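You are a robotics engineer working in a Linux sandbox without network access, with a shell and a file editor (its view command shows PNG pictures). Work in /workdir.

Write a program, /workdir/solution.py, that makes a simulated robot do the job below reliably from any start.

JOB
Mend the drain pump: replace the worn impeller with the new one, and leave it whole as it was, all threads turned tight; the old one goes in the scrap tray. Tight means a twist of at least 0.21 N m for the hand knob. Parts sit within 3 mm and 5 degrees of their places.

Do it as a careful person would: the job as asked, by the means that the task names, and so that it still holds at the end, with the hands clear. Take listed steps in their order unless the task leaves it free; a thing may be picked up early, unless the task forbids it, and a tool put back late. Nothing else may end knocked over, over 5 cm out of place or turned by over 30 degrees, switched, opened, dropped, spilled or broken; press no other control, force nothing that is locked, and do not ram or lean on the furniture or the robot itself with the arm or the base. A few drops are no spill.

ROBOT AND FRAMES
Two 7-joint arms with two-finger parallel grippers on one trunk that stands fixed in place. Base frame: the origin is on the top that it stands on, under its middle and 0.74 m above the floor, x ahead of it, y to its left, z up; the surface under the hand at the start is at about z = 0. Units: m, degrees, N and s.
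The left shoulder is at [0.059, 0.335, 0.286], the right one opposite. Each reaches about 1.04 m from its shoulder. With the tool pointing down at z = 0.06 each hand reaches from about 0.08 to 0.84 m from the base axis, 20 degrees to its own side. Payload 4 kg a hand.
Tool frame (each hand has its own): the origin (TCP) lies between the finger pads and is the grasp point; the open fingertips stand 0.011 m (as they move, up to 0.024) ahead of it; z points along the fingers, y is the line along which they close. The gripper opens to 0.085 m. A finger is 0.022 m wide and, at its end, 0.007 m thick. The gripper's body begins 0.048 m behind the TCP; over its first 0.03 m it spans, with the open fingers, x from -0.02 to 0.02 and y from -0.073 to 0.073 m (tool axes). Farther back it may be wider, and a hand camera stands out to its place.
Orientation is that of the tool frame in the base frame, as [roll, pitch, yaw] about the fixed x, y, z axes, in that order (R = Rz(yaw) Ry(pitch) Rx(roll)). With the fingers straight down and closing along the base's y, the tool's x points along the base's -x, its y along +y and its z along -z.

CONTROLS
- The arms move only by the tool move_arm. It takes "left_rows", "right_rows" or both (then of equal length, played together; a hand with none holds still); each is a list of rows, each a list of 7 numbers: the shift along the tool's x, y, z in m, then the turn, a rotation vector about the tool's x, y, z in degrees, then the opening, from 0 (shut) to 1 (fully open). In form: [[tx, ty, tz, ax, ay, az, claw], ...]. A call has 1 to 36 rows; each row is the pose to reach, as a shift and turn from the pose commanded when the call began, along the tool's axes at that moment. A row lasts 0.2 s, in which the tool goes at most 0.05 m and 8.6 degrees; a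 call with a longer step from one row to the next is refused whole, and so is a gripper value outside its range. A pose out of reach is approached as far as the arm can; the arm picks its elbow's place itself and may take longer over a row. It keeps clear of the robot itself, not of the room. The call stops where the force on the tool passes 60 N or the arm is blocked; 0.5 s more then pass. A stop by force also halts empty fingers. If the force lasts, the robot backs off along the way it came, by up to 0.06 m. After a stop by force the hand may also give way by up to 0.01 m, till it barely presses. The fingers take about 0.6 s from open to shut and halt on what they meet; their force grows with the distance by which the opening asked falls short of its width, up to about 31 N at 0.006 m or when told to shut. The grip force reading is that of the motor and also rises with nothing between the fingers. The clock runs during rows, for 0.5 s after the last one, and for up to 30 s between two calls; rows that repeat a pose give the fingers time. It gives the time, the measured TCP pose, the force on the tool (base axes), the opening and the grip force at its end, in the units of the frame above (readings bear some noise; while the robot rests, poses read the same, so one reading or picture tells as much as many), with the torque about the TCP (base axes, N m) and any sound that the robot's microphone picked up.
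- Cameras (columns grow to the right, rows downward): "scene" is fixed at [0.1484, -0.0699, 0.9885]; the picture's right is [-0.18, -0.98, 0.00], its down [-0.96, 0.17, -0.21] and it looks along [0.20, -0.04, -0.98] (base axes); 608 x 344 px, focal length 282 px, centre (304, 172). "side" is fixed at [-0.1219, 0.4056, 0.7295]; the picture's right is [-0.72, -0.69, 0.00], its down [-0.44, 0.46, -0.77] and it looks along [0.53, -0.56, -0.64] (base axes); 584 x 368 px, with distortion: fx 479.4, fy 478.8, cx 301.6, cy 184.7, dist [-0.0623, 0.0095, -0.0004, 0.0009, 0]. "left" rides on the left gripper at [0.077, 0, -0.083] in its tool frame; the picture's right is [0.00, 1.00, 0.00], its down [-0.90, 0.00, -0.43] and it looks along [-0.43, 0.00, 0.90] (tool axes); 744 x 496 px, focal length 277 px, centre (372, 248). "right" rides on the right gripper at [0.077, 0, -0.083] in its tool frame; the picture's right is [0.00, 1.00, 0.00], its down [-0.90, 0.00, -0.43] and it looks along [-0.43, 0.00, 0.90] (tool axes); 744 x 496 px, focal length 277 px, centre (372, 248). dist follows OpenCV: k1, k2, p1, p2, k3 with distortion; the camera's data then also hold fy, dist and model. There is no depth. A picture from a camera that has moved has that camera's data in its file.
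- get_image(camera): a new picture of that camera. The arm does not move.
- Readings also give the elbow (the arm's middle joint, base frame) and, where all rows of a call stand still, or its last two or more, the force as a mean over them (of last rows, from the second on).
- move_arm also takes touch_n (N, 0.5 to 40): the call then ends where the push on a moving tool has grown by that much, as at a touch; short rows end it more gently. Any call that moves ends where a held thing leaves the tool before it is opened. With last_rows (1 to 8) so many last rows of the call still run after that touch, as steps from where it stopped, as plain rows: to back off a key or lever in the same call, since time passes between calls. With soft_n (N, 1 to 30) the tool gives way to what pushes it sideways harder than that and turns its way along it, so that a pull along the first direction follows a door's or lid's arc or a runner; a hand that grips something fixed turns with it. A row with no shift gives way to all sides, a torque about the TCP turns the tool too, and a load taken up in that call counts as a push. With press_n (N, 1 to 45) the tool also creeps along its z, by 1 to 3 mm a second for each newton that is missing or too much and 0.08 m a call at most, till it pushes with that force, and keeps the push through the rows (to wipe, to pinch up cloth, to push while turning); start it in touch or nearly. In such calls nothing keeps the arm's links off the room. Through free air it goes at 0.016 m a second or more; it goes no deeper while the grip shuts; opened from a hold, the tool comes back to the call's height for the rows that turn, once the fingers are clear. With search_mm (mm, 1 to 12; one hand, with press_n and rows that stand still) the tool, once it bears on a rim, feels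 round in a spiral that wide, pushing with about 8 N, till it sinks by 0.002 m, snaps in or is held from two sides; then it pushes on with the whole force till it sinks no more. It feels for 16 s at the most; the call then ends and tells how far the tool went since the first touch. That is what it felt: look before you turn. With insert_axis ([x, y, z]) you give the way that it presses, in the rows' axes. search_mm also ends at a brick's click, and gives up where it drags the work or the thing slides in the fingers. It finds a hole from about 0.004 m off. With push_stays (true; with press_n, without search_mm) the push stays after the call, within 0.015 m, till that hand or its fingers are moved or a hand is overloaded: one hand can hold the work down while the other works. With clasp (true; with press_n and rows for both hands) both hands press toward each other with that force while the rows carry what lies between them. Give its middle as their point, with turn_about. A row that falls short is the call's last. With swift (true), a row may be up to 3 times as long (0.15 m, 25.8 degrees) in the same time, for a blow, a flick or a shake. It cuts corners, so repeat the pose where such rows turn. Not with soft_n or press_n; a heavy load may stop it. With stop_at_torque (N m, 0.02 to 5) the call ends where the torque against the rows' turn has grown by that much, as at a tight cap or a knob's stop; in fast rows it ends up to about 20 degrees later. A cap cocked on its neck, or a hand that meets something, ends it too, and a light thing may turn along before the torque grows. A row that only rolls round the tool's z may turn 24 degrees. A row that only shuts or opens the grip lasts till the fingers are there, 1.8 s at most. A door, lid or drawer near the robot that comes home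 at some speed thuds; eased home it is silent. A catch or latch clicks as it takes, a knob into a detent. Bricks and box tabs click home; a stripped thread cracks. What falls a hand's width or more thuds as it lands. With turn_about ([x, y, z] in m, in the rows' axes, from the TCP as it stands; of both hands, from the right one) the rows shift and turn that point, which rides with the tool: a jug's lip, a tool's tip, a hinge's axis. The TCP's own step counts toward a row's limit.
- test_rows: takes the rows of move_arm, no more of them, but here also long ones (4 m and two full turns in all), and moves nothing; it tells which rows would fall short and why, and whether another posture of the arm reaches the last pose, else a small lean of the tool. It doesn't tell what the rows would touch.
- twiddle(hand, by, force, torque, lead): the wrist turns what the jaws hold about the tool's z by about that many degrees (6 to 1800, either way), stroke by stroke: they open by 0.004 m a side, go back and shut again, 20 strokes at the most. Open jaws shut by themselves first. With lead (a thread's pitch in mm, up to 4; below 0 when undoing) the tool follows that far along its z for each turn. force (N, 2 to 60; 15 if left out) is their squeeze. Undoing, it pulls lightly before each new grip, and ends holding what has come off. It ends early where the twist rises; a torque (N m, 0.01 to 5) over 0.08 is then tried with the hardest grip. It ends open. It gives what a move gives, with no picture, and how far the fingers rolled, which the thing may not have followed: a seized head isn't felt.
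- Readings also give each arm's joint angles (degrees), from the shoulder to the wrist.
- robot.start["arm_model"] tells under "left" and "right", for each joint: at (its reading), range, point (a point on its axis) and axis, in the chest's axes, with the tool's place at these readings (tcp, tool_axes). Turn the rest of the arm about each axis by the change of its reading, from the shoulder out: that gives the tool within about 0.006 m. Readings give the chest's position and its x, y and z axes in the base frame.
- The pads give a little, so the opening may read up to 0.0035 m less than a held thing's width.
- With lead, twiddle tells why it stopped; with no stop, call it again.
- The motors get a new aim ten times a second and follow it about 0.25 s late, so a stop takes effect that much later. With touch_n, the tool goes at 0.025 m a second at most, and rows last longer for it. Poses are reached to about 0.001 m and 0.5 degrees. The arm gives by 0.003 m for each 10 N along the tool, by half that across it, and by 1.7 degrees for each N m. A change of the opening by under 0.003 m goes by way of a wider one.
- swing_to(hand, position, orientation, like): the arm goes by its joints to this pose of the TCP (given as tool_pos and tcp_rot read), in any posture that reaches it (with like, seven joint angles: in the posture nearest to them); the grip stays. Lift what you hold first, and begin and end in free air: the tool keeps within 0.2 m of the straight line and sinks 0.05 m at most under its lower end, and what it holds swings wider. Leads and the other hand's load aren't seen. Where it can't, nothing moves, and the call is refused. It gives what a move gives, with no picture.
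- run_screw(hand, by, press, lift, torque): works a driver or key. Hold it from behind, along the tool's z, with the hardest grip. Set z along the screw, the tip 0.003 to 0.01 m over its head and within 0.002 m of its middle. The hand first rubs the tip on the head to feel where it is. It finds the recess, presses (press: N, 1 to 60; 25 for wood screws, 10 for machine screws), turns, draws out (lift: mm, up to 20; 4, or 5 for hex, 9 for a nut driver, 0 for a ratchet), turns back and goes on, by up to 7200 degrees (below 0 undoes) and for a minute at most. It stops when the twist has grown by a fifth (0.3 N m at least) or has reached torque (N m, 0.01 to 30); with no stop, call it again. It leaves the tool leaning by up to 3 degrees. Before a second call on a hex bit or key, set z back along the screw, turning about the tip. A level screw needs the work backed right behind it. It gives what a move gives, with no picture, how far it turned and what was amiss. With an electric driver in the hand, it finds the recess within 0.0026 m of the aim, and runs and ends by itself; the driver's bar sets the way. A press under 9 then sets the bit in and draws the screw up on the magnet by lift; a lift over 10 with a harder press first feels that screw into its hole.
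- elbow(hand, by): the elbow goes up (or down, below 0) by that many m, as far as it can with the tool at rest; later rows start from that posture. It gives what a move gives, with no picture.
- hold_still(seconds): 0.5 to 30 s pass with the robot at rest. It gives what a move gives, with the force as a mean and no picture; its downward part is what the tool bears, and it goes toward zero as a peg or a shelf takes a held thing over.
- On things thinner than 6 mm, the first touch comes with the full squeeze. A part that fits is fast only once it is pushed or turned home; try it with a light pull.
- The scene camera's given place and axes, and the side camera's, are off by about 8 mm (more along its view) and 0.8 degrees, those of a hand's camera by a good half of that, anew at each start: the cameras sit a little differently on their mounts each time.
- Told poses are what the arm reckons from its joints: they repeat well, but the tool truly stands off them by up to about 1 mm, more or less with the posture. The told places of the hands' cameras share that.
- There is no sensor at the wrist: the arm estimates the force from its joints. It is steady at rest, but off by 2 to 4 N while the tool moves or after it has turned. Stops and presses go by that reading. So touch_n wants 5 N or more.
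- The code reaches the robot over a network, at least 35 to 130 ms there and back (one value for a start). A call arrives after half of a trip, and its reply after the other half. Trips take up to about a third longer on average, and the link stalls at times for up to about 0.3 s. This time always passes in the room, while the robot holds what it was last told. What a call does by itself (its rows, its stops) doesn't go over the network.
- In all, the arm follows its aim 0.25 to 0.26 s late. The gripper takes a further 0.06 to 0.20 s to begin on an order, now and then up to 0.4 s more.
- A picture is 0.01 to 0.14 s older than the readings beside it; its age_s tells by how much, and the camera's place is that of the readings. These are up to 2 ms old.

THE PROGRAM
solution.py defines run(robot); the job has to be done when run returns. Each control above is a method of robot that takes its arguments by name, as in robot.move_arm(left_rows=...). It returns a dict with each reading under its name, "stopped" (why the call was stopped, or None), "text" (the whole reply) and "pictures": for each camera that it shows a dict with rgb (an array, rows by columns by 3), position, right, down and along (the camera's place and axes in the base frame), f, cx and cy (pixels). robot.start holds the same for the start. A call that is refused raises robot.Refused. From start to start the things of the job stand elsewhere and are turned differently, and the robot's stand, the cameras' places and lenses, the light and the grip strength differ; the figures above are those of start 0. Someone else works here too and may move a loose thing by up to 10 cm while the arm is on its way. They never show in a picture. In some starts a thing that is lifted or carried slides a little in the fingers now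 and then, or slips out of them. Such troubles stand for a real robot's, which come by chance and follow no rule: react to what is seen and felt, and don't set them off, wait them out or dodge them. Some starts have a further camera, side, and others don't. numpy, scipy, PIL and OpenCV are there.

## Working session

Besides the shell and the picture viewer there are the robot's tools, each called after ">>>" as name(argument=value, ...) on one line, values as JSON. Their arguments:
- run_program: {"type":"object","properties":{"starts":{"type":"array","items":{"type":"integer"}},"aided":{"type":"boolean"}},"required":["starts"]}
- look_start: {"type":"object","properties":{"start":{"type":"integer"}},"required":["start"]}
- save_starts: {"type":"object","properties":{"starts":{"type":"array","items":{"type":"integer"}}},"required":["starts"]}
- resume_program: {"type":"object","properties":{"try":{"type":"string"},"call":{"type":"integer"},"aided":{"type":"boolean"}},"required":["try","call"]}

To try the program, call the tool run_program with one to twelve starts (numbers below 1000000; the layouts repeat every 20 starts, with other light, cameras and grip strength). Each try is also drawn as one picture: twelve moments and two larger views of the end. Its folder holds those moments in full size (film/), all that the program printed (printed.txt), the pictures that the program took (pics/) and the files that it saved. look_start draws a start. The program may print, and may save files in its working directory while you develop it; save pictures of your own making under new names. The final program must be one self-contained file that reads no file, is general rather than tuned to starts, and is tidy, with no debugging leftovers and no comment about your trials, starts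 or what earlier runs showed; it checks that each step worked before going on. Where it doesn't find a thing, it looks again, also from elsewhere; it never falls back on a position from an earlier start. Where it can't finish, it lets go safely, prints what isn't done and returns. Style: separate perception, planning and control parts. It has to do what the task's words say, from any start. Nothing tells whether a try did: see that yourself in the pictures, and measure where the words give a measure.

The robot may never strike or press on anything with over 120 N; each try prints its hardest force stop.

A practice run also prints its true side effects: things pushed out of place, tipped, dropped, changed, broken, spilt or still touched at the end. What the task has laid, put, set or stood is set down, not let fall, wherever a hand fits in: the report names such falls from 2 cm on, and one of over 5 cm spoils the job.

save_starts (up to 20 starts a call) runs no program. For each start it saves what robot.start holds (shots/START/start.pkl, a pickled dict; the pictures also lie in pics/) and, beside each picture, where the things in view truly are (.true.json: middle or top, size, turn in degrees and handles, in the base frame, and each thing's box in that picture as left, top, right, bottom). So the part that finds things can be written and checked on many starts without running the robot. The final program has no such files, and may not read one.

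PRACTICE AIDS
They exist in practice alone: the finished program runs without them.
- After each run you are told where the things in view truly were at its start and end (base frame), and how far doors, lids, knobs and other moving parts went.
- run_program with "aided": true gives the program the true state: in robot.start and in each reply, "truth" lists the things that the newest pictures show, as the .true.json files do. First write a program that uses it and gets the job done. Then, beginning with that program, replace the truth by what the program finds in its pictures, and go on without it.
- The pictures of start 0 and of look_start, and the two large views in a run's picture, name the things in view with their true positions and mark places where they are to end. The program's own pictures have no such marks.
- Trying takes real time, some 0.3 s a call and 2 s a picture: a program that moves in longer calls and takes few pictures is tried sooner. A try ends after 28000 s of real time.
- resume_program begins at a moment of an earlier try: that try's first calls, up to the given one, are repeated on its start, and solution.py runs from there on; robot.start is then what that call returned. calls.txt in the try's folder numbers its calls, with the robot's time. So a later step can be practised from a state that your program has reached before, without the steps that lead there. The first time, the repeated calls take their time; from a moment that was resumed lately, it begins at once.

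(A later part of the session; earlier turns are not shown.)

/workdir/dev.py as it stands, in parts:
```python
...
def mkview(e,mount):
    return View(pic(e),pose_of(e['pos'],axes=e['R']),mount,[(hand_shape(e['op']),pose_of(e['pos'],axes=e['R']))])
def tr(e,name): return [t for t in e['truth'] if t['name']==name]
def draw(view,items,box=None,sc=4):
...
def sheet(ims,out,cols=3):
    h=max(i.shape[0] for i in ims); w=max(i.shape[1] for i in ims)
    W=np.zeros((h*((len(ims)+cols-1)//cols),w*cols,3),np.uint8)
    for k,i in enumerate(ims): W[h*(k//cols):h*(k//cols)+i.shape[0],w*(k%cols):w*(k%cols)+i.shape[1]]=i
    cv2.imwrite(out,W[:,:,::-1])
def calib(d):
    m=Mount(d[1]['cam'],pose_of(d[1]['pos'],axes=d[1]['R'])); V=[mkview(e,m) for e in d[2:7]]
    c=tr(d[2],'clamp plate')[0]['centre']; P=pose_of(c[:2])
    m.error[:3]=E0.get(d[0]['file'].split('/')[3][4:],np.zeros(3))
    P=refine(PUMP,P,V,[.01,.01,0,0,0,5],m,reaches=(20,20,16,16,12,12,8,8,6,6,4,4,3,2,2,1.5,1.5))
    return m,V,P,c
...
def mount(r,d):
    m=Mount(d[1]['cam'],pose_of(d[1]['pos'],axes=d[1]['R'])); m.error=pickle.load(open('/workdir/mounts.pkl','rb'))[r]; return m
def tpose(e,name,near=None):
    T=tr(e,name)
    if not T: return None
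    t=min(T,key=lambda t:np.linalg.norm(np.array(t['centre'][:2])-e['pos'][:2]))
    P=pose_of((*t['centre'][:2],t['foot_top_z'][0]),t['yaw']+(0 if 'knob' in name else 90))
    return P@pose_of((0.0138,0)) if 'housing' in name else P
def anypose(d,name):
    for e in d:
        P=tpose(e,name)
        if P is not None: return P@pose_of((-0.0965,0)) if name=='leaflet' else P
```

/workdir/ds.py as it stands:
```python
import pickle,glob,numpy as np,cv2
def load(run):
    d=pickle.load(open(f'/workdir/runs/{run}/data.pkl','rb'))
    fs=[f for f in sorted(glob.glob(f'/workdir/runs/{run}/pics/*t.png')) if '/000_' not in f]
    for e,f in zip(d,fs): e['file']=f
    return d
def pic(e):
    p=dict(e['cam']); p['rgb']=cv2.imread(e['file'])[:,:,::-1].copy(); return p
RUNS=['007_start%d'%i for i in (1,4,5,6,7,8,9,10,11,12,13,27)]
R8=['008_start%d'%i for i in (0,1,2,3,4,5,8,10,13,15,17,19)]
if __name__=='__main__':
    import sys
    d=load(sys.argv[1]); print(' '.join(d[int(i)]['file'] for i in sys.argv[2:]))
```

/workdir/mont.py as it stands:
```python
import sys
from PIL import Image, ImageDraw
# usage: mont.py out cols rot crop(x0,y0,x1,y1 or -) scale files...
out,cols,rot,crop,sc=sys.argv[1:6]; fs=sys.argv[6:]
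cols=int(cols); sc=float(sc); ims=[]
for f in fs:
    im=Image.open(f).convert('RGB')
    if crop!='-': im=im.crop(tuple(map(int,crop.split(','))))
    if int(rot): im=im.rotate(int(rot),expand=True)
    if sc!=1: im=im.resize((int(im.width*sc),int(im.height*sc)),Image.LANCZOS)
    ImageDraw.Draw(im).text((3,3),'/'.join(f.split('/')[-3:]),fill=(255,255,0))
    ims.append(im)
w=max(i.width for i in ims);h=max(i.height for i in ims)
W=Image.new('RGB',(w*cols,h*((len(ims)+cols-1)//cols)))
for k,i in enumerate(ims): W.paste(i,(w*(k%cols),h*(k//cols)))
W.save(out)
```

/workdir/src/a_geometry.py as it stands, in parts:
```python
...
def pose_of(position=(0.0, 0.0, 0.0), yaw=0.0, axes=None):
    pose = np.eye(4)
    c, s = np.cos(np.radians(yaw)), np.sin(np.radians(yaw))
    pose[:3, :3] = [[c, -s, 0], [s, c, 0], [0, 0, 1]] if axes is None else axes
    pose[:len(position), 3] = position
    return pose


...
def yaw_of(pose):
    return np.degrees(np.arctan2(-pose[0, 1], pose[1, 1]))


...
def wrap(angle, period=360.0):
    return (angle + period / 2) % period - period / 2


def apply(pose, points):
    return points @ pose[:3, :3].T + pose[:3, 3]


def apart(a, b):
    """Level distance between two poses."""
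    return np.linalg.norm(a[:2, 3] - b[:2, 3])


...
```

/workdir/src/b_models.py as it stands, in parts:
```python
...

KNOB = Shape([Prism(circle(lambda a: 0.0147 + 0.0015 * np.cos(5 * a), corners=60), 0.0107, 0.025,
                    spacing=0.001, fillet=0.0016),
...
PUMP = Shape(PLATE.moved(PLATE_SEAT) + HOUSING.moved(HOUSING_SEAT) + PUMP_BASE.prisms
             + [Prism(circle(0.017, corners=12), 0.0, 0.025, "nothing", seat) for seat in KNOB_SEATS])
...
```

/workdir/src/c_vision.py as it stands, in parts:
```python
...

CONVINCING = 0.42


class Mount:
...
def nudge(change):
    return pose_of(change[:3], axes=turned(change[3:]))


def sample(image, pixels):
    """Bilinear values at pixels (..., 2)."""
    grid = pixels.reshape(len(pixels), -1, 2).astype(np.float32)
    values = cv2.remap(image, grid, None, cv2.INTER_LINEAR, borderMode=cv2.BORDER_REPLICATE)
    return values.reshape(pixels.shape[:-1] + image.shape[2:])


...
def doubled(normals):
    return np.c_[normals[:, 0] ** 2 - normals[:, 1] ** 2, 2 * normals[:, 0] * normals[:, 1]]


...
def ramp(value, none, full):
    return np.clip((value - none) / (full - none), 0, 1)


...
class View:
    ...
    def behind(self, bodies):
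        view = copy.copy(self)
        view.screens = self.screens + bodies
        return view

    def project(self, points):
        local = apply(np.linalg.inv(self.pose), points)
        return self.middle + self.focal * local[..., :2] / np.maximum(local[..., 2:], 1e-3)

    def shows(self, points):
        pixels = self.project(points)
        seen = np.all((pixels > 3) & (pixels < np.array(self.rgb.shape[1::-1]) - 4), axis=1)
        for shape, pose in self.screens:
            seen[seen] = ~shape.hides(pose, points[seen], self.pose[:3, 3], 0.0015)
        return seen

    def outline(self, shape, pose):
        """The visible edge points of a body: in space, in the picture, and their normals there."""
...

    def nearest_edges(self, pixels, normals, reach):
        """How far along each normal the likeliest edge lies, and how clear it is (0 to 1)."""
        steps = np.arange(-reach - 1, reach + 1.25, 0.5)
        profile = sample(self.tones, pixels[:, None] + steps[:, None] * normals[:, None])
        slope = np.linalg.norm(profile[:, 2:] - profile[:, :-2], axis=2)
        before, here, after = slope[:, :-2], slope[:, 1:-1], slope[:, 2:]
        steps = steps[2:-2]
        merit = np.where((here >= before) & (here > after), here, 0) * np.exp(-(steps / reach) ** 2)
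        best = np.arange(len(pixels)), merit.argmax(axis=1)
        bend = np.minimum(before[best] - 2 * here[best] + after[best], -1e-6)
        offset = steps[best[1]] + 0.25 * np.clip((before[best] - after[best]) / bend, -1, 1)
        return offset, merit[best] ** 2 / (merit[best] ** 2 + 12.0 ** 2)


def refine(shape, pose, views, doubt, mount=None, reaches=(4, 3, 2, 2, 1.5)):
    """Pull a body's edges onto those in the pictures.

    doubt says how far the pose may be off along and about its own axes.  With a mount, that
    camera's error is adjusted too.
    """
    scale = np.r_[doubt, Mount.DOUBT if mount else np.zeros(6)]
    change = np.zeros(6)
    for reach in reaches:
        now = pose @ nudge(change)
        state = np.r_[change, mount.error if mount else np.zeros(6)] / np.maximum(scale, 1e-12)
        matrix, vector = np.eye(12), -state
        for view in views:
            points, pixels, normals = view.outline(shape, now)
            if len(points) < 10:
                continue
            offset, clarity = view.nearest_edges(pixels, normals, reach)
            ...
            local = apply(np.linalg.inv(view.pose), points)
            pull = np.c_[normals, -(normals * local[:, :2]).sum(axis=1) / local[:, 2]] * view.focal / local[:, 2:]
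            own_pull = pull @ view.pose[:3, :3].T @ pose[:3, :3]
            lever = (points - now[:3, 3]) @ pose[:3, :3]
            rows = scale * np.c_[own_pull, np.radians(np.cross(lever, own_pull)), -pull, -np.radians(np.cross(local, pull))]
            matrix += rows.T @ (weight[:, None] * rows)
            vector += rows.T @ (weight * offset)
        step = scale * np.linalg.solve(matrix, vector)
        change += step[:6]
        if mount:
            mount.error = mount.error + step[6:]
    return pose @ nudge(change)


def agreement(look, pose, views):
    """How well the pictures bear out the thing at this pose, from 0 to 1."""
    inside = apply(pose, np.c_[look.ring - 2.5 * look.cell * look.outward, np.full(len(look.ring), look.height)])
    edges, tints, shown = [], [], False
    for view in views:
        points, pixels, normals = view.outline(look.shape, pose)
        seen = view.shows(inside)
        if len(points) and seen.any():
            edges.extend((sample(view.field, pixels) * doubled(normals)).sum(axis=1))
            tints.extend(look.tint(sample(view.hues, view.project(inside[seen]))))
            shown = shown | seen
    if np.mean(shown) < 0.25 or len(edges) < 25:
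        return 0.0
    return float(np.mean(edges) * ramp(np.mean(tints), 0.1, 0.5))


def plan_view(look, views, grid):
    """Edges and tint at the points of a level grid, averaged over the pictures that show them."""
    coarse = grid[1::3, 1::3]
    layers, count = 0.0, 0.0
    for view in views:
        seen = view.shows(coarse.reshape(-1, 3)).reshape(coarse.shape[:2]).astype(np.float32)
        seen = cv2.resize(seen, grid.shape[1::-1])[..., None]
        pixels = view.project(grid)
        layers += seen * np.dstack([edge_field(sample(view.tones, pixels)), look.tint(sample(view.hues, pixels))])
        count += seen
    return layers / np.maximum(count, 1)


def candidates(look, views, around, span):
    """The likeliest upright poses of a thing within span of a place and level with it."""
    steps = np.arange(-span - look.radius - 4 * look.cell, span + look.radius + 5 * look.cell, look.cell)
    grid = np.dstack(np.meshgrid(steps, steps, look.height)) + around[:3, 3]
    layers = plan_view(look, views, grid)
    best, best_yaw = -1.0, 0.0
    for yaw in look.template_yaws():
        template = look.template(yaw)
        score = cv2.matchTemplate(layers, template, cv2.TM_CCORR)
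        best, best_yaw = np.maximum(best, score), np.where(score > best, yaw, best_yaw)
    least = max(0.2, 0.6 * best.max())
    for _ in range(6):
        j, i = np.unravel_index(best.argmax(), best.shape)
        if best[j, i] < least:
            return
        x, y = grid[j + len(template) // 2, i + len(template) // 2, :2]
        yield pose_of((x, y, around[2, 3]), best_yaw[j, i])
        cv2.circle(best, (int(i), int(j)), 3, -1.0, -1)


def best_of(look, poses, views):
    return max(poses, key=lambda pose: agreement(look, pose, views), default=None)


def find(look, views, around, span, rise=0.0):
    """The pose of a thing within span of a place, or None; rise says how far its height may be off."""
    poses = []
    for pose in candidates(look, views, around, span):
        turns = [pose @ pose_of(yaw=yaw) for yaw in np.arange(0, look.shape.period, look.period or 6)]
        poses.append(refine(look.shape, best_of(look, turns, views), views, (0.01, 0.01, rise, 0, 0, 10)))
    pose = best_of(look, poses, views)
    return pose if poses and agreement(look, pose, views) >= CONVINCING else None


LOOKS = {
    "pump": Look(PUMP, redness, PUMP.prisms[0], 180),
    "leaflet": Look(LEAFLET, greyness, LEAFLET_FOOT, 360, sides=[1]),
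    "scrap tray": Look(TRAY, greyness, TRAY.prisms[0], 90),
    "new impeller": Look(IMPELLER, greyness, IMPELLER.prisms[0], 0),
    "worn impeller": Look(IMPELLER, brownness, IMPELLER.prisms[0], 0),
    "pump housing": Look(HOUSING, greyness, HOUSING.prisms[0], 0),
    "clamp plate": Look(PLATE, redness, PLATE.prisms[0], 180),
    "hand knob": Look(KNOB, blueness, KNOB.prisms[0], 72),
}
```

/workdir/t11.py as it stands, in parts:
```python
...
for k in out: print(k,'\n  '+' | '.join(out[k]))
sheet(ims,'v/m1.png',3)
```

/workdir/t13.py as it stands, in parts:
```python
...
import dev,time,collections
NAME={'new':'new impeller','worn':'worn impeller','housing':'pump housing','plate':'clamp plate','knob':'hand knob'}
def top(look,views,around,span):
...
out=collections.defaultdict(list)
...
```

```bash
cd /workdir && cat > t14.py <<'EOF'
from dev import *
import dev
dev.CONVINCING=0
ims=[]
for tag,k in (('seated new','new impeller'),('over worn','worn impeller')):
  for r in RUNS:
    d=load(r); m=mount(r,d)
    pump=pose_of(tr(d[2],'clamp plate')[0]['centre'][:2])
    for e in d:
        if e['tag']!=tag: continue
        L=LOOKS[k]; T=tpose(e,k)
        if T is None or apart(T,pose_of(e['pos']))>.01: continue
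        v=mkview(e,m).behind([(PUMP_BASE,pump)])
        P=find(L,[v],T,0.01,rise=.004)
        im=draw(v,[(L.shape,P)],box=(302,180,442,320),sc=2.2)
        cv2.putText(im,'%s %.2f %.0f'%(r[9:],agreement(L,P,[v]),wrap(yaw_of(P)-yaw_of(T),90)),(3,15),0,0.5,(255,255,0))
        ims.append(im)
sheet(ims,'v/m1.png',6)
EOF
python t14.py
```

```text
(no output)
```

View /workdir/v/m1.png

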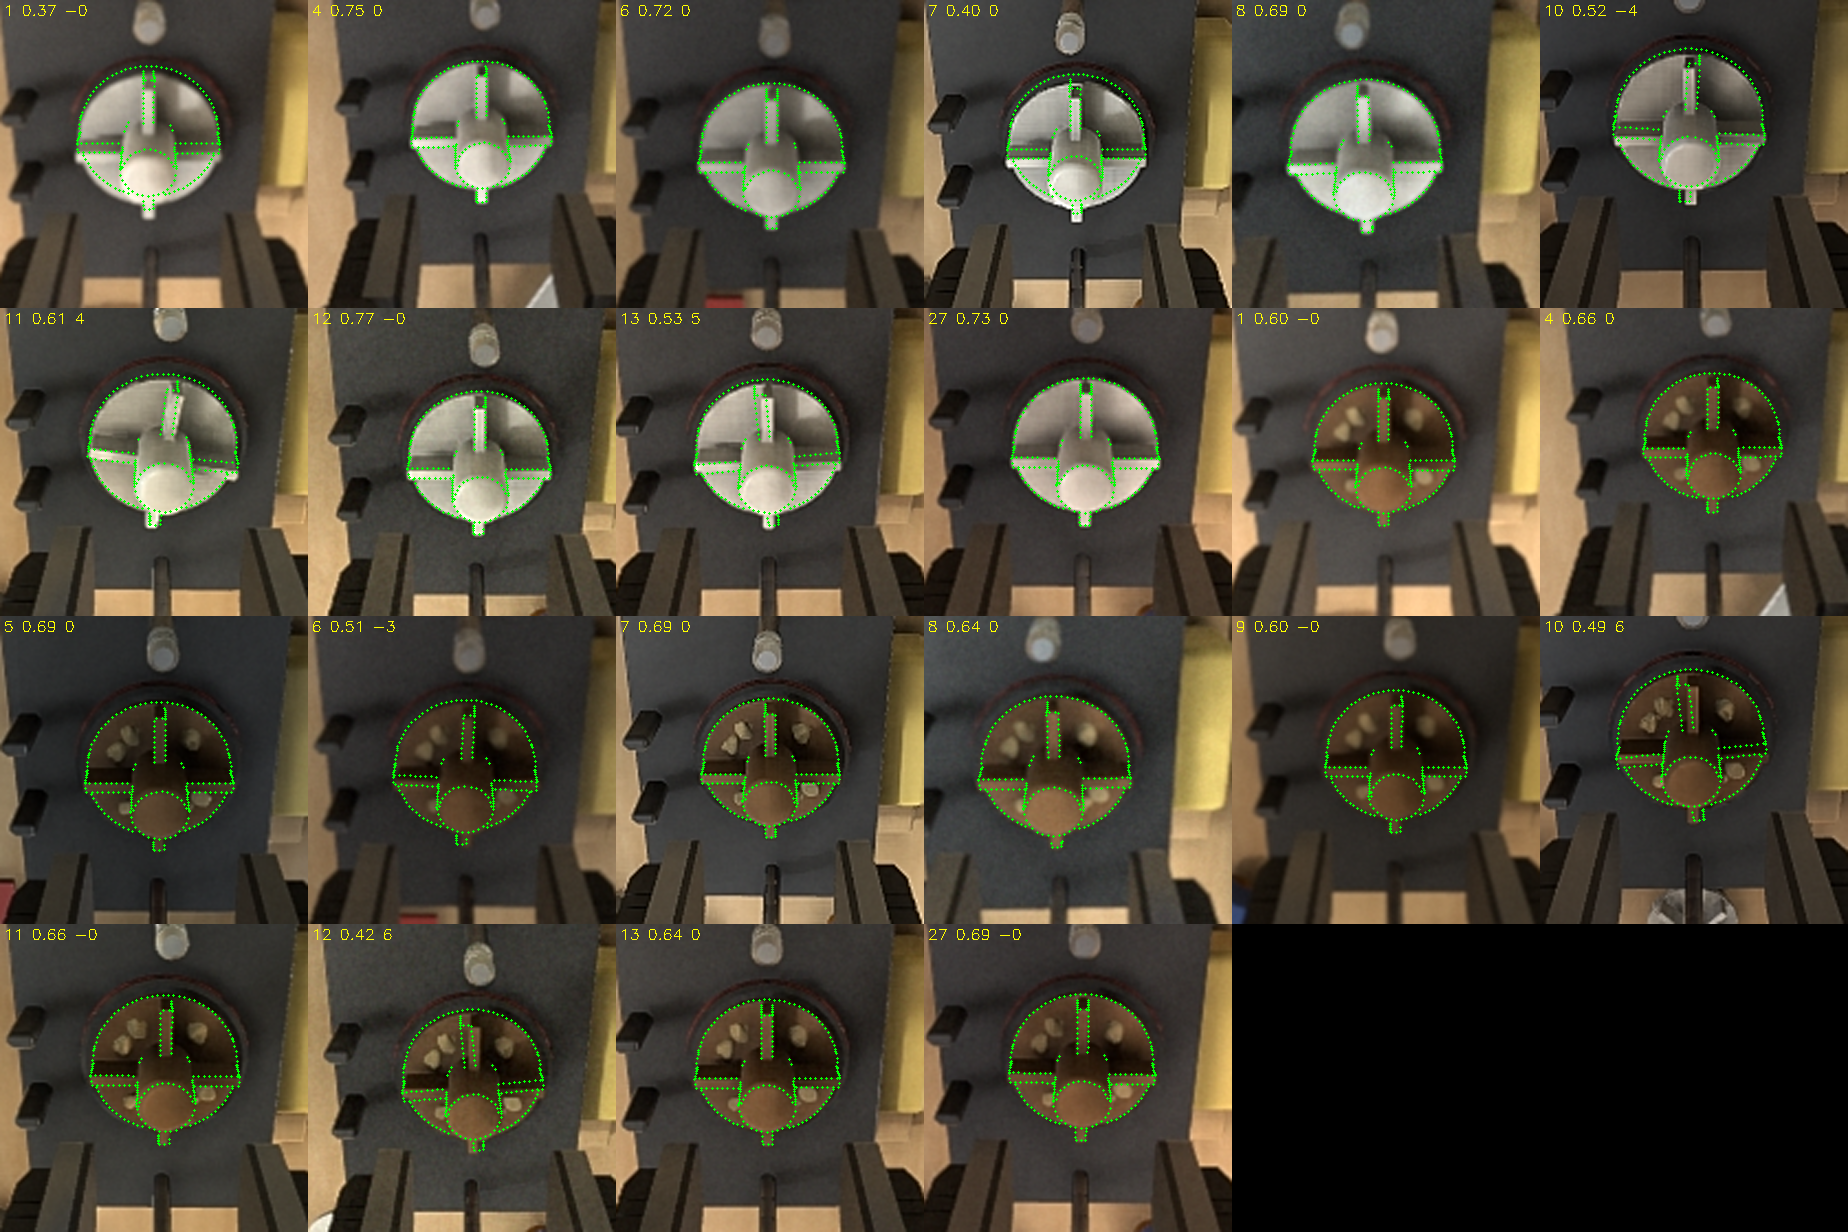

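```bash
cd /workdir && python - <<'EOF'
s=open('src/c_vision.py').read()
s=s.replace('''def refine(shape, pose, views, doubt, mount=None, reaches=(4, 3, 2, 2, 1.5)):
    """Pull a body's edges onto those in the pictures.
''','''def refine(shape, pose, views, doubt, change=np.zeros(6), mount=None):
    """The change of pose that pulls a body's edges onto those in the pictures.
''').replace('''    change = np.zeros(6)
    for reach in reaches:''','''    for reach in (4, 3, 2, 2, 1.5):''').replace('change += step[:6]','change = change + step[:6]').replace('''            mount.error = mount.error + step[6:]
    return pose @ nudge(change)''','''            mount.error = mount.error + step[6:]
    return change''')
i=s.index('def agreement('); j=s.index('def plan_view(')
s=s[:i]+'''def edge_scores(look, pose, views):
    """For each visible point of the thing's edges, how well the picture bears it out."""
    return np.concatenate([view.edge_scores(look.shape, pose) for view in views])


def support(look, pose, views):
    return (edge_scores(look, pose, views) - 0.25).sum()


def agreement(look, pose, views):
    """How well edges and tint bear out the thing at this pose, from 0 to 1."""
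    inside = apply(pose, np.c_[look.ring - 2.5 * look.cell * look.outward, np.full(len(look.ring), look.height)])
    seen = np.array([view.shows(inside) for view in views])
    tints = np.array([look.tint(sample(view.hues, view.project(inside))) for view in views])
    edges = edge_scores(look, pose, views)
    if seen.any(axis=0).mean() < 0.25 or len(edges) < 25:
        return 0.0
    return edges.mean() * ramp(tints[seen].mean(), 0.1, 0.5)


def fit(look, pose, views, doubt):
    """The best supported pose close to a given one, or None if the thing isn't there."""
    hops = [sign * hop for hop in np.diag(HOPS * (np.array(doubt) >= HOPS)) if hop.any() for sign in (1, -1)]
    change = refine(look.shape, pose, views, doubt)
    for _ in range(4):
        rivals = [change] + [refine(look.shape, pose, views, doubt, change + hop) for hop in hops]
        supports = [support(look, pose @ nudge(rival), views) for rival in rivals]
        if max(supports) <= supports[0] + 0.02 * abs(supports[0]):
            break
        change = rivals[np.argmax(supports)]
    pose = pose @ nudge(change)
    return pose if agreement(look, pose, views) >= CONVINCING else None


'''+s[j:]
i=s.index('def best_of('); j=s.index('LOOKS = {')
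s=s[:i]+'''def find(look, views, around, span, rise=0.0):
    """The pose of a thing within span of a place, or None; rise says how far its height may be off."""
    doubt, merit = (0.01, 0.01, rise, 0, 0, 10), partial(support, look, views=views)
    poses = []
    for pose in candidates(look, views, around, span):
        pose = max((pose @ pose_of(yaw=yaw) for yaw in np.arange(0, look.shape.period, look.period or 6)), key=merit)
        poses.append(pose @ nudge(refine(look.shape, pose, views, doubt)))
    return fit(look, max(poses, key=merit), views, doubt) if poses else None


def calibrate(mount, pump, views):
    """Work out the camera's mounting error and the pump's pose from views all round the pump."""
    look = LOOKS["pump"]
    sightings = [(view, find(look, [view], pump, 0.03, rise=0.02)) for view in views]
    sightings = [(view, pose) for view, pose in sightings if pose is not None]
    if len(sightings) < 3:
        return None
    rows = np.vstack([np.c_[np.eye(3, 2), -view.pose[:3, :3]] for view, _ in sightings])
    solution = np.linalg.lstsq(rows, np.concatenate([pose[:3, 3] for _, pose in sightings]), rcond=None)[0]
    mount.error[:3] += solution[2:]
    pump = max((pose_of(solution[:2], yaw_of(pose)) for _, pose in sightings), key=partial(support, look, views=views))
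    for _ in range(3):
        pump = pump @ nudge(refine(look.shape, pump, views, (0.01, 0.01, 0, 0, 0, 5), mount=mount))
    return pump if min(agreement(look, pump, [view]) for view in views) >= CONVINCING else None


'''+s[j:]
s=s.replace('''    def nearest_edges(self''','''    def edge_scores(self, shape, pose):
        _, pixels, normals = self.outline(shape, pose)
        return (sample(self.field, pixels) * doubled(normals)).sum(axis=1) if len(pixels) else np.zeros(0)

    def nearest_edges(self''')
s=s.replace('CONVINCING = 0.42\n','CONVINCING = 0.42\nHOPS = np.array([0.002, 0.002, 0.003, 5, 5, 5])\n').replace('least = max(0.2, 0.6 * best.max())','least = max(0.5, 0.7 * best.max())')
open('src/c_vision.py','w').write(s)
s=open('src/b_models.py').read().replace('0.0147 + 0.0015','0.0145 + 0.0015'); open('src/b_models.py','w').write(s)
EOF
cat > t15.py <<'EOF'
from dev import *
import dev,time
def err(P,T,per): return 'none' if P is None else '(%.1f,%.1f,%.1f)'%(*((P[:2,3]-T[:2,3])*1000),wrap(yaw_of(P)-yaw_of(T),per))
for r in (R8+RUNS)[int(sys.argv[1])::2]:
    d=load(r); m=mount(r,d); e0=m.error; m.error=np.zeros(6)
    T=pose_of(tr(d[2],'clamp plate')[0]['centre'][:2]); o=r
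    V=[mkview(e,m) for e in d[:7] if e['hand']=='right']; t=time.time()
    pump=find(LOOKS['pump'],[V[-6]],pose_of((.35,0)),.42,rise=.02); o+=err(pump,T,360)
    pump=calibrate(m,pose_of(pump[:2,3]),V[-5:]); o+=err(pump,T,360)+' %s %.2f'%((m.error-e0)*[1e3,1e3,1e3,1,1,1],min(agreement(LOOKS['pump'],pump,[v]) for v in V[-5:]))
    B=[(PUMP,pump)]
    for k in ('leaflet','scrap tray','new impeller'):
        T=anypose(d,k); L=LOOKS[k]; W=[v.behind(B) for v in V]
        P=find(L,W,pose_of((0.35,0)),0.42); o+=' | %s %s %.2f'%(k[:4],err(P,T,L.shape.period),agreement(L,P,W))
        B=B+[(L.shape,P)]
    print(o,'%.0fs'%(time.time()-t),flush=True)
EOF
export OMP_NUM_THREADS=1; (python t15.py 0 > v/o0.txt & python t15.py 1 > v/o1.txt; wait); cat v/o0.txt v/o1.txt
(python t13.py 0 & python t13.py 1; wait); python - <<'EOF'
import pickle,numpy as np
np.set_printoptions(precision=2,suppress=True,linewidth=250)
a,b=[pickle.load(open('/workdir/v/o%d.pkl'%i,'rb')) for i in (0,1)]
for k in sorted(a):
    x=np.array(a[k]+b.get(k,[]))
    if k[0]==' ': print(k,len(x),'min',x.min(0),'mean',x.mean(0),'max',x.max(0))
EOF
```

```text
008_start0(-3.9,2.5,-0.0)(0.4,1.0,-0.0) [ 0.01  0.   -0.01  0.   -0.    0.01] 0.79 | leaf (4.1,1.3,-0.3) 0.86 | scra (0.6,1.3,0.1) 0.86 | new  (0.5,1.1,0.5) 0.62 15s
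008_start2(-2.9,0.5,0.2)(0.2,-0.4,0.3) [-0.01  0.01  0.01  0.01  0.   -0.  ] 0.79 | leaf (3.6,-0.1,0.4) 0.86 | scra (2.7,0.1,0.2) 0.88 | new  (-0.4,-0.8,-0.2) 0.62 17s
008_start4(-3.3,5.0,0.4)(0.1,-0.2,0.4) [ 0.    0.    0.01  0.   -0.    0.01] 0.78 | leaf (3.3,1.4,0.2) 0.81 | scra (0.7,0.1,0.5) 0.83 | new  (0.5,0.9,0.4) 0.65 16s
008_start8(-6.3,-6.8,0.4)(-0.5,-0.4,0.4) [ 0.04  0.01  0.02  0.   -0.01  0.02] 0.79 | leaf (1.0,3.6,0.3) 0.74 | scra (3.3,-0.7,0.2) 0.83 | new  (0.7,-0.4,3.5) 0.57 14s
008_start13(-0.6,0.5,0.2)(-0.3,0.5,-0.0) [ 0.01 -0.   -0.02 -0.   -0.    0.01] 0.79 | leaf (2.6,6.5,-0.3) 0.80 | scra (-0.1,0.4,-0.3) 0.86 | new  (-0.3,-0.1,0.1) 0.62 15s
008_start17(-4.0,1.3,-0.4)(-0.0,-0.1,0.1) [ 0.    0.01  0.01  0.   -0.   -0.  ] 0.79 | leaf (4.4,-0.0,0.1) 0.86 | scra (0.1,0.4,0.2) 0.88 | new  (-0.3,-0.1,-0.1) 0.65 17s
007_start1(1.5,-1.5,-0.5)(0.0,-0.1,0.1) [-0.04  0.    0.02  0.    0.01 -0.01] 0.78 | leaf (1.4,-0.1,-0.1) 0.77 | scra (1.8,0.7,-0.4) 0.84 | new  (0.3,-0.5,-0.1) 0.53 16s
007_start5(0.2,1.1,0.1)(0.1,-0.1,0.3) [-0.02 -0.   -0.   -0.    0.01 -0.02] 0.78 | leaf (1.8,1.1,0.0) 0.72 | scra (1.7,0.2,0.3) 0.89 | new  (-0.5,-0.8,0.4) 0.67 16s
007_start7(1.8,2.6,0.1)(-0.6,0.6,0.3) [ 0.04 -0.02 -0.01 -0.01 -0.01  0.02] 0.80 | leaf (2.4,3.3,-0.1) 0.81 | scra (-0.1,1.9,0.1) 0.83 | new  (-1.4,0.8,0.7) 0.61 17s
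007_start9(-0.7,4.7,-0.6)(-0.0,1.0,-0.1) [-0.03 -0.   -0.01 -0.    0.01 -0.02] 0.75 | leaf (3.1,6.5,-0.4) 0.70 | scra (-0.1,1.9,-0.5) 0.84 | new  (-0.0,0.3,0.1) 0.56 17s
007_start11(-0.3,1.2,-0.7)(-0.0,0.5,-0.2) [-0.   -0.01 -0.01 -0.    0.    0.  ] 0.80 | leaf (2.7,7.2,0.1) 0.81 | scra (-1.4,0.9,-0.2) 0.88 | new  (-0.7,1.2,0.5) 0.60 17s
007_start13(-0.4,0.3,0.1)(-0.2,0.3,0.0) [ 0.01  0.   -0.01  0.   -0.   -0.  ] 0.81 | leaf (3.3,0.7,-0.5) 0.85 | scra (0.0,0.2,-0.5) 0.85 | new  (-0.0,-0.5,0.1) 0.62 16s
008_start1(1.6,-1.3,-0.3)(0.0,-0.2,-0.0) [ 0.02 -0.01 -0.   -0.   -0.01  0.02] 0.77 | leaf (1.4,-0.3,-0.1) 0.77 | scra (2.1,1.3,0.2) 0.81 | new  (-0.1,-0.6,-0.2) 0.57 15s
008_start3(-1.5,-2.5,-0.4)(0.1,0.1,-0.1) [-0.    0.   -0.01  0.    0.   -0.01] 0.80 | leaf (3.0,-1.1,-0.5) 0.68 | scra (1.6,0.1,0.1) 0.87 | new  (-0.2,-0.1,0.1) 0.58 16s
008_start5(0.4,0.8,0.3)(-0.0,-0.2,0.1) [ 0.01 -0.   -0.   -0.   -0.    0.  ] 0.80 | leaf (2.7,0.3,0.0) 0.72 | scra (0.6,0.5,0.5) 0.89 | new  (0.1,-0.6,0.4) 0.73 15s
008_start10(-9.2,-3.2,0.2)(-0.1,-0.1,0.1) [ 0.01  0.   -0.    0.   -0.    0.01] 0.78 | leaf (1.4,1.2,0.1) 0.85 | scra (-0.2,-0.6,-0.0) 0.89 | new  (-0.3,-0.4,0.4) 0.69 13s
008_start15(-0.8,-4.7,-0.1)(0.0,0.1,0.1) [ 0.03 -0.01  0.01 -0.   -0.01  0.02] 0.77 | leaf (3.3,1.2,0.2) 0.85 | scra (0.7,-0.4,-0.4) 0.82 | new  (0.5,-0.4,-1.0) 0.60 15s
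008_start19(-1.1,8.0,0.5)(0.3,-0.3,0.1) [ 0.  0. -0.  0. -0. -0.] 0.79 | leaf (4.0,0.9,0.0) 0.84 | scra (0.6,0.4,-0.4) 0.86 | new  (1.1,-0.5,-0.5) 0.63 14s
007_start4(-2.0,4.2,0.3)(0.2,-0.0,0.4) [-0.01  0.    0.01  0.    0.    0.  ] 0.77 | leaf (3.5,0.8,0.2) 0.91 | scra (0.8,0.3,0.5) 0.86 | new  (0.5,1.0,0.2) 0.60 17s
007_start6(3.3,2.4,-0.1)(-0.1,-0.0,-0.1) [-0.01  0.02  0.01  0.01  0.   -0.02] 0.77 | leaf (3.8,-1.4,0.5) 0.73 | scra (-0.6,1.1,-0.0) 0.82 | new  (-0.2,-0.1,0.1) 0.56 17s
007_start8(-6.0,-7.2,0.5)(-0.5,-0.4,0.4) [ 0.04 -0.    0.01 -0.   -0.01  0.02] 0.78 | leaf (1.2,2.0,0.2) 0.67 | scra (3.1,0.3,-0.5) 0.81 | new  (0.7,-0.7,0.9) 0.56 18s
007_start10(-9.2,-3.0,0.3)(-0.0,-0.1,0.0) [-0.01 -0.   -0.01 -0.    0.   -0.01] 0.77 | leaf (1.6,0.8,0.1) 0.77 | scra (-0.0,-0.0,0.3) 0.89 | new  (-0.2,-0.3,0.2) 0.67 16s
007_start12(2.5,3.1,-0.4)(-0.1,-0.1,-0.1) [-0.01 -0.01 -0.02 -0.    0.   -0.01] 0.79 | leaf (2.4,1.4,-0.3) 0.71 | scra (1.4,-0.9,-0.1) 0.86 | new  (-0.6,-0.2,0.1) 0.60 17s
007_start27(0.6,2.1,-0.8)(-0.0,0.4,-0.1) [ 0. -0.  0. -0.  0. -0.] 0.80 | leaf (3.3,0.7,-0.5) 0.80 | scra (-1.2,-0.0,-0.4) 0.85 | new  (-0.4,0.1,-0.1) 0.60 16s
  over housingFalse 10 min [-1.02 -0.64 -0.64 -0.79  0.69] mean [ 0.14 -0.02 -0.2  -0.03  0.76] max [1.13 0.51 0.53 0.66 0.82]
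  over housingTrue 12 min [-0.99 -0.3  -0.21 -0.18  0.77] mean [-0.39  0.13  0.39  0.13  0.81] max [0.03 0.63 1.21 0.55 0.85]
  over knobFalse 24 min [-0.75 -0.92 -0.67 -0.58  0.83] mean [-0.1  -0.08  0.07  0.14  0.87] max [0.68 0.79 0.9  0.8  0.93]
  over newFalse 10 min [-0.93 -1.29 -1.14 -0.29  0.63] mean [-0.02 -0.26 -0.58  0.25  0.72] max [0.67 1.13 0.32 0.67 0.75]
  over plateFalse 10 min [-0.79 -0.52 -0.85 -0.28  0.79] mean [-0.15  0.06  0.19  0.03  0.82] max [0.44 1.09 1.37 0.84 0.87]
  over plateTrue 12 min [-0.56 -0.36 -0.33 -0.28  0.76] mean [-0.06  0.17  0.21  0.1   0.81] max [0.43 0.73 0.68 0.4  0.85]
  over wornTrue 12 min [-0.83 -1.39 -1.7  -0.37  0.6 ] mean [-0.12 -0.76 -0.71  0.07  0.65] max [0.28 0.51 0.29 0.43 0.69]
  parked housingFalse 12 min [-1.   -0.75 -1.03 -0.57  0.68] mean [ 0.1  -0.14 -0.07 -0.01  0.75] max [0.91 0.34 0.3  0.62 0.83]
  parked knobFalse 24 min [-0.78 -0.84 -0.62 -0.62  0.83] mean [-0.13 -0.1   0.07  0.12  0.87] max [0.58 0.87 0.7  0.93 0.93]
  parked plateFalse 12 min [-0.79 -1.07 -1.28 -0.38  0.77] mean [-0.17 -0.08  0.15  0.02  0.81] max [0.36 0.89 1.11 0.72 0.85]
  parked wornFalse 12 min [-0.77 -0.95 -0.67 -0.28  0.65] mean [-0.09 -0.23 -0.29  0.12  0.69] max [0.56 0.66 0.23 0.53 0.73]
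  seated housingTrue 10 min [-0.93 -0.51 -0.06 -0.25  0.75] mean [-0.01  0.1   0.56  0.23  0.82] max [0.62 0.62 1.37 0.54 0.86]
  seated newTrue 10 min [-0.64 -0.35  0.07 -0.    0.69] mean [-0.13  0.29  1.06  0.32  0.75] max [0.36 1.22 2.24 0.93 0.81]
  seated plateTrue 11 min [-1.07 -0.4  -0.29 -0.2   0.77] mean [-0.29  0.12  0.35  0.08  0.8 ] max [0.55 0.72 1.14 0.52 0.83]
  tightTrue 24 min [-0.29 -2.41  0.36 -0.77  0.79] mean [ 0.2  -0.9   2.09  0.07  0.9 ] max [0.99 0.55 5.58 1.   0.96]
```

```bash
cd /workdir && python - <<'EOF'
import pickle,numpy as np
s=pickle.load(open('shots/0/start.pkl','rb'))
print(s.keys()); print(s['arm_model']['right']); print(s['arm_model']['left']['axis'][6], s['arm_model']['left']['tool_axes'])
for i in range(20):
    s=pickle.load(open(f'shots/{i}/start.pkl','rb')); print(i,s['left_tool_pos'],s['right_tool_pos'],s['left_joint angles'][6],s['right_joint angles'][6],s['chest position'],s['arm_model']['right']['point'][0],list(s['pictures']))
EOF
python mont.py v/m1.png 3 0 200,100,544,400 1.7 $(python - <<'EOF'
from ds import *
for r in RUNS[:2]:
    d=load(r)
    print(*[e['file'] for e in d if e['tag'] in('lifted worn','find new','lifted housing')][:3])
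EOF
)
```

```text
dict_keys(['stopped', 'text', 't', 'left_tool_pos', 'left_tcp_rot', 'left_force', 'left_moment', 'left_opening', 'left_gripper_force', 'left_joint angles', 'left_elbow', 'right_tool_pos', 'right_tcp_rot', 'right_force', 'right_moment', 'right_opening', 'right_gripper_force', 'right_joint angles', 'right_elbow', 'chest position', 'chest axes', 'pictures', 'arm_model'])
{'at': [-37.86, 29.64, -74.66, 82.35, 28.45, 89.01, 144.95], 'range': [[-175.0, 175.0], [-126.0, 126.0], [-175.0, 175.0], [2.0, 145.0], [-175.0, 175.0], [-117.0, 117.0], [-175.0, 175.0]], 'point': [[0.06, -0.33, -0.1283], [0.0567, -0.3342, 0.0], [0.1349, -0.4031, 0.1829], [0.2139, -0.4624, 0.3688], [0.3813, -0.338, 0.3689], [0.4679, -0.2771, 0.3674], [0.4682, -0.2765, 0.1999]], 'axis': [[0.0, 0.0, 1.0], [0.6137, 0.7896, 0.0], [-0.3905, 0.3035, -0.8691], [-0.4994, 0.7233, 0.477], [-0.8185, -0.5744, 0.0141], [-0.5745, 0.8185, 0.0006], [-0.0022, -0.0023, 1.0]], 'slides': [False, False, False, False, False, False, False], 'tcp': [0.4685, -0.2762, 0.0579], 'tool_axes': [[-1.0, -0.0002, -0.0022], [-0.0003, 1.0, 0.0023], [0.0022, 0.0023, -1.0]]}
[-0.0018, 0.0001, -1.0] [[-1.0, 0.0, 0.0018], [0.0, 1.0, 0.0001], [-0.0018, 0.0001, -1.0]]
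0 [0.4333, 0.1524, 0.3285] [0.4686, -0.276, 0.3438] 136.8 145.0 [0.0, -0.0001, 0.2856] [0.06, -0.33, -0.1283] ['scene', 'right', 'left', 'side']
1 [0.4848, 0.3284, 0.3333] [0.4536, -0.0754, 0.3404] 162.5 140.1 [0.0001, -0.0, 0.2857] [0.06, -0.33, -0.1283] ['scene', 'right', 'left', 'side']
2 [0.3733, 0.2686, 0.375] [0.363, -0.0996, 0.3678] 140.5 139.2 [-0.0001, -0.0, 0.2859] [0.06, -0.33, -0.1283] ['scene', 'right', 'left', 'side']
3 [0.3648, 0.0913, 0.3334] [0.4664, -0.2793, 0.3107] 136.0 141.8 [-0.0, -0.0, 0.2859] [0.06, -0.33, -0.1283] ['scene', 'right', 'left', 'side']
4 [0.3314, 0.1784, 0.3814] [0.3553, -0.1239, 0.3935] 151.0 142.0 [-0.0001, -0.0001, 0.286] [0.06, -0.33, -0.1283] ['scene', 'right', 'left', 'side']
5 [0.3995, 0.4844, 0.321] [0.3758, 0.0134, 0.3504] -144.7 133.2 [-0.0, 0.0002, 0.2859] [0.06, -0.33, -0.1283] ['scene', 'right', 'left', 'side']
6 [0.414, 0.4705, 0.3377] [0.3749, -0.0304, 0.3081] -143.9 135.0 [-0.0, -0.0001, 0.286] [0.06, -0.33, -0.1283] ['scene', 'right', 'left', 'side']
7 [0.4681, 0.2757, 0.3644] [0.4415, -0.1259, 0.2936] 151.2 140.3 [0.0002, -0.0, 0.2859] [0.06, -0.33, -0.1283] ['scene', 'right', 'left', 'side']
8 [0.3153, 0.2046, 0.3991] [0.367, -0.0811, 0.3863] 147.4 140.5 [-0.0001, -0.0001, 0.2859] [0.06, -0.33, -0.1283] ['scene', 'right', 'left', 'side']
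9 [0.4374, 0.4488, 0.3856] [0.3762, -0.0064, 0.3] -151.9 134.4 [0.0001, -0.0001, 0.2859] [0.06, -0.33, -0.1283] ['scene', 'right', 'left', 'side']
10 [0.3988, 0.4845, 0.2981] [0.3744, -0.0356, 0.2966] -150.2 134.8 [0.0002, 0.0, 0.2857] [0.06, -0.33, -0.1283] ['scene', 'right', 'left', 'side']
11 [0.3335, 0.1759, 0.3908] [0.4333, -0.1544, 0.3307] 150.6 142.1 [-0.0, -0.0001, 0.2859] [0.06, -0.33, -0.1283] ['scene', 'right', 'left', 'side']
12 [0.3268, 0.1852, 0.3789] [0.3592, -0.11, 0.3649] 152.0 139.3 [0.0001, -0.0001, 0.286] [0.06, -0.33, -0.1283] ['scene', 'right', 'left', 'side']
13 [0.3528, 0.1312, 0.3956] [0.4148, -0.1977, 0.3609] 142.8 143.9 [-0.0001, 0.0001, 0.2858] [0.06, -0.33, -0.1283] ['scene', 'right', 'left', 'side']
14 [0.3111, 0.2107, 0.3959] [0.4585, -0.0323, 0.3651] 146.0 139.5 [0.0, -0.0, 0.2856] [0.06, -0.33, -0.1283] ['scene', 'right', 'left', 'side']
15 [0.45, 0.4363, 0.3721] [0.4595, 0.0169, 0.362] -154.1 139.2 [-0.0, -0.0001, 0.2859] [0.06, -0.33, -0.1283] ['scene', 'right', 'left', 'side']
16 [0.3698, 0.2743, 0.3669] [0.4405, -0.1314, 0.3481] 128.8 142.9 [-0.0, -0.0001, 0.2861] [0.06, -0.33, -0.1283] ['scene', 'right', 'left', 'side']
17 [0.4193, 0.1895, 0.3038] [0.4913, -0.2331, 0.3095] 150.7 140.8 [-0.0, -0.0, 0.2858] [0.06, -0.33, -0.1283] ['scene', 'right', 'left', 'side']
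18 [0.4439, 0.313, 0.2962] [0.3721, -0.0538, 0.3878] 135.2 138.7 [-0.0001, -0.0, 0.2858] [0.06, -0.33, -0.1283] ['scene', 'right', 'left', 'side']
19 [0.4198, 0.4606, 0.3904] [0.3762, -0.014, 0.3195] -152.0 134.4 [0.0, -0.0001, 0.2858] [0.06, -0.33, -0.1283] ['scene', 'right', 'left', 'side']
```

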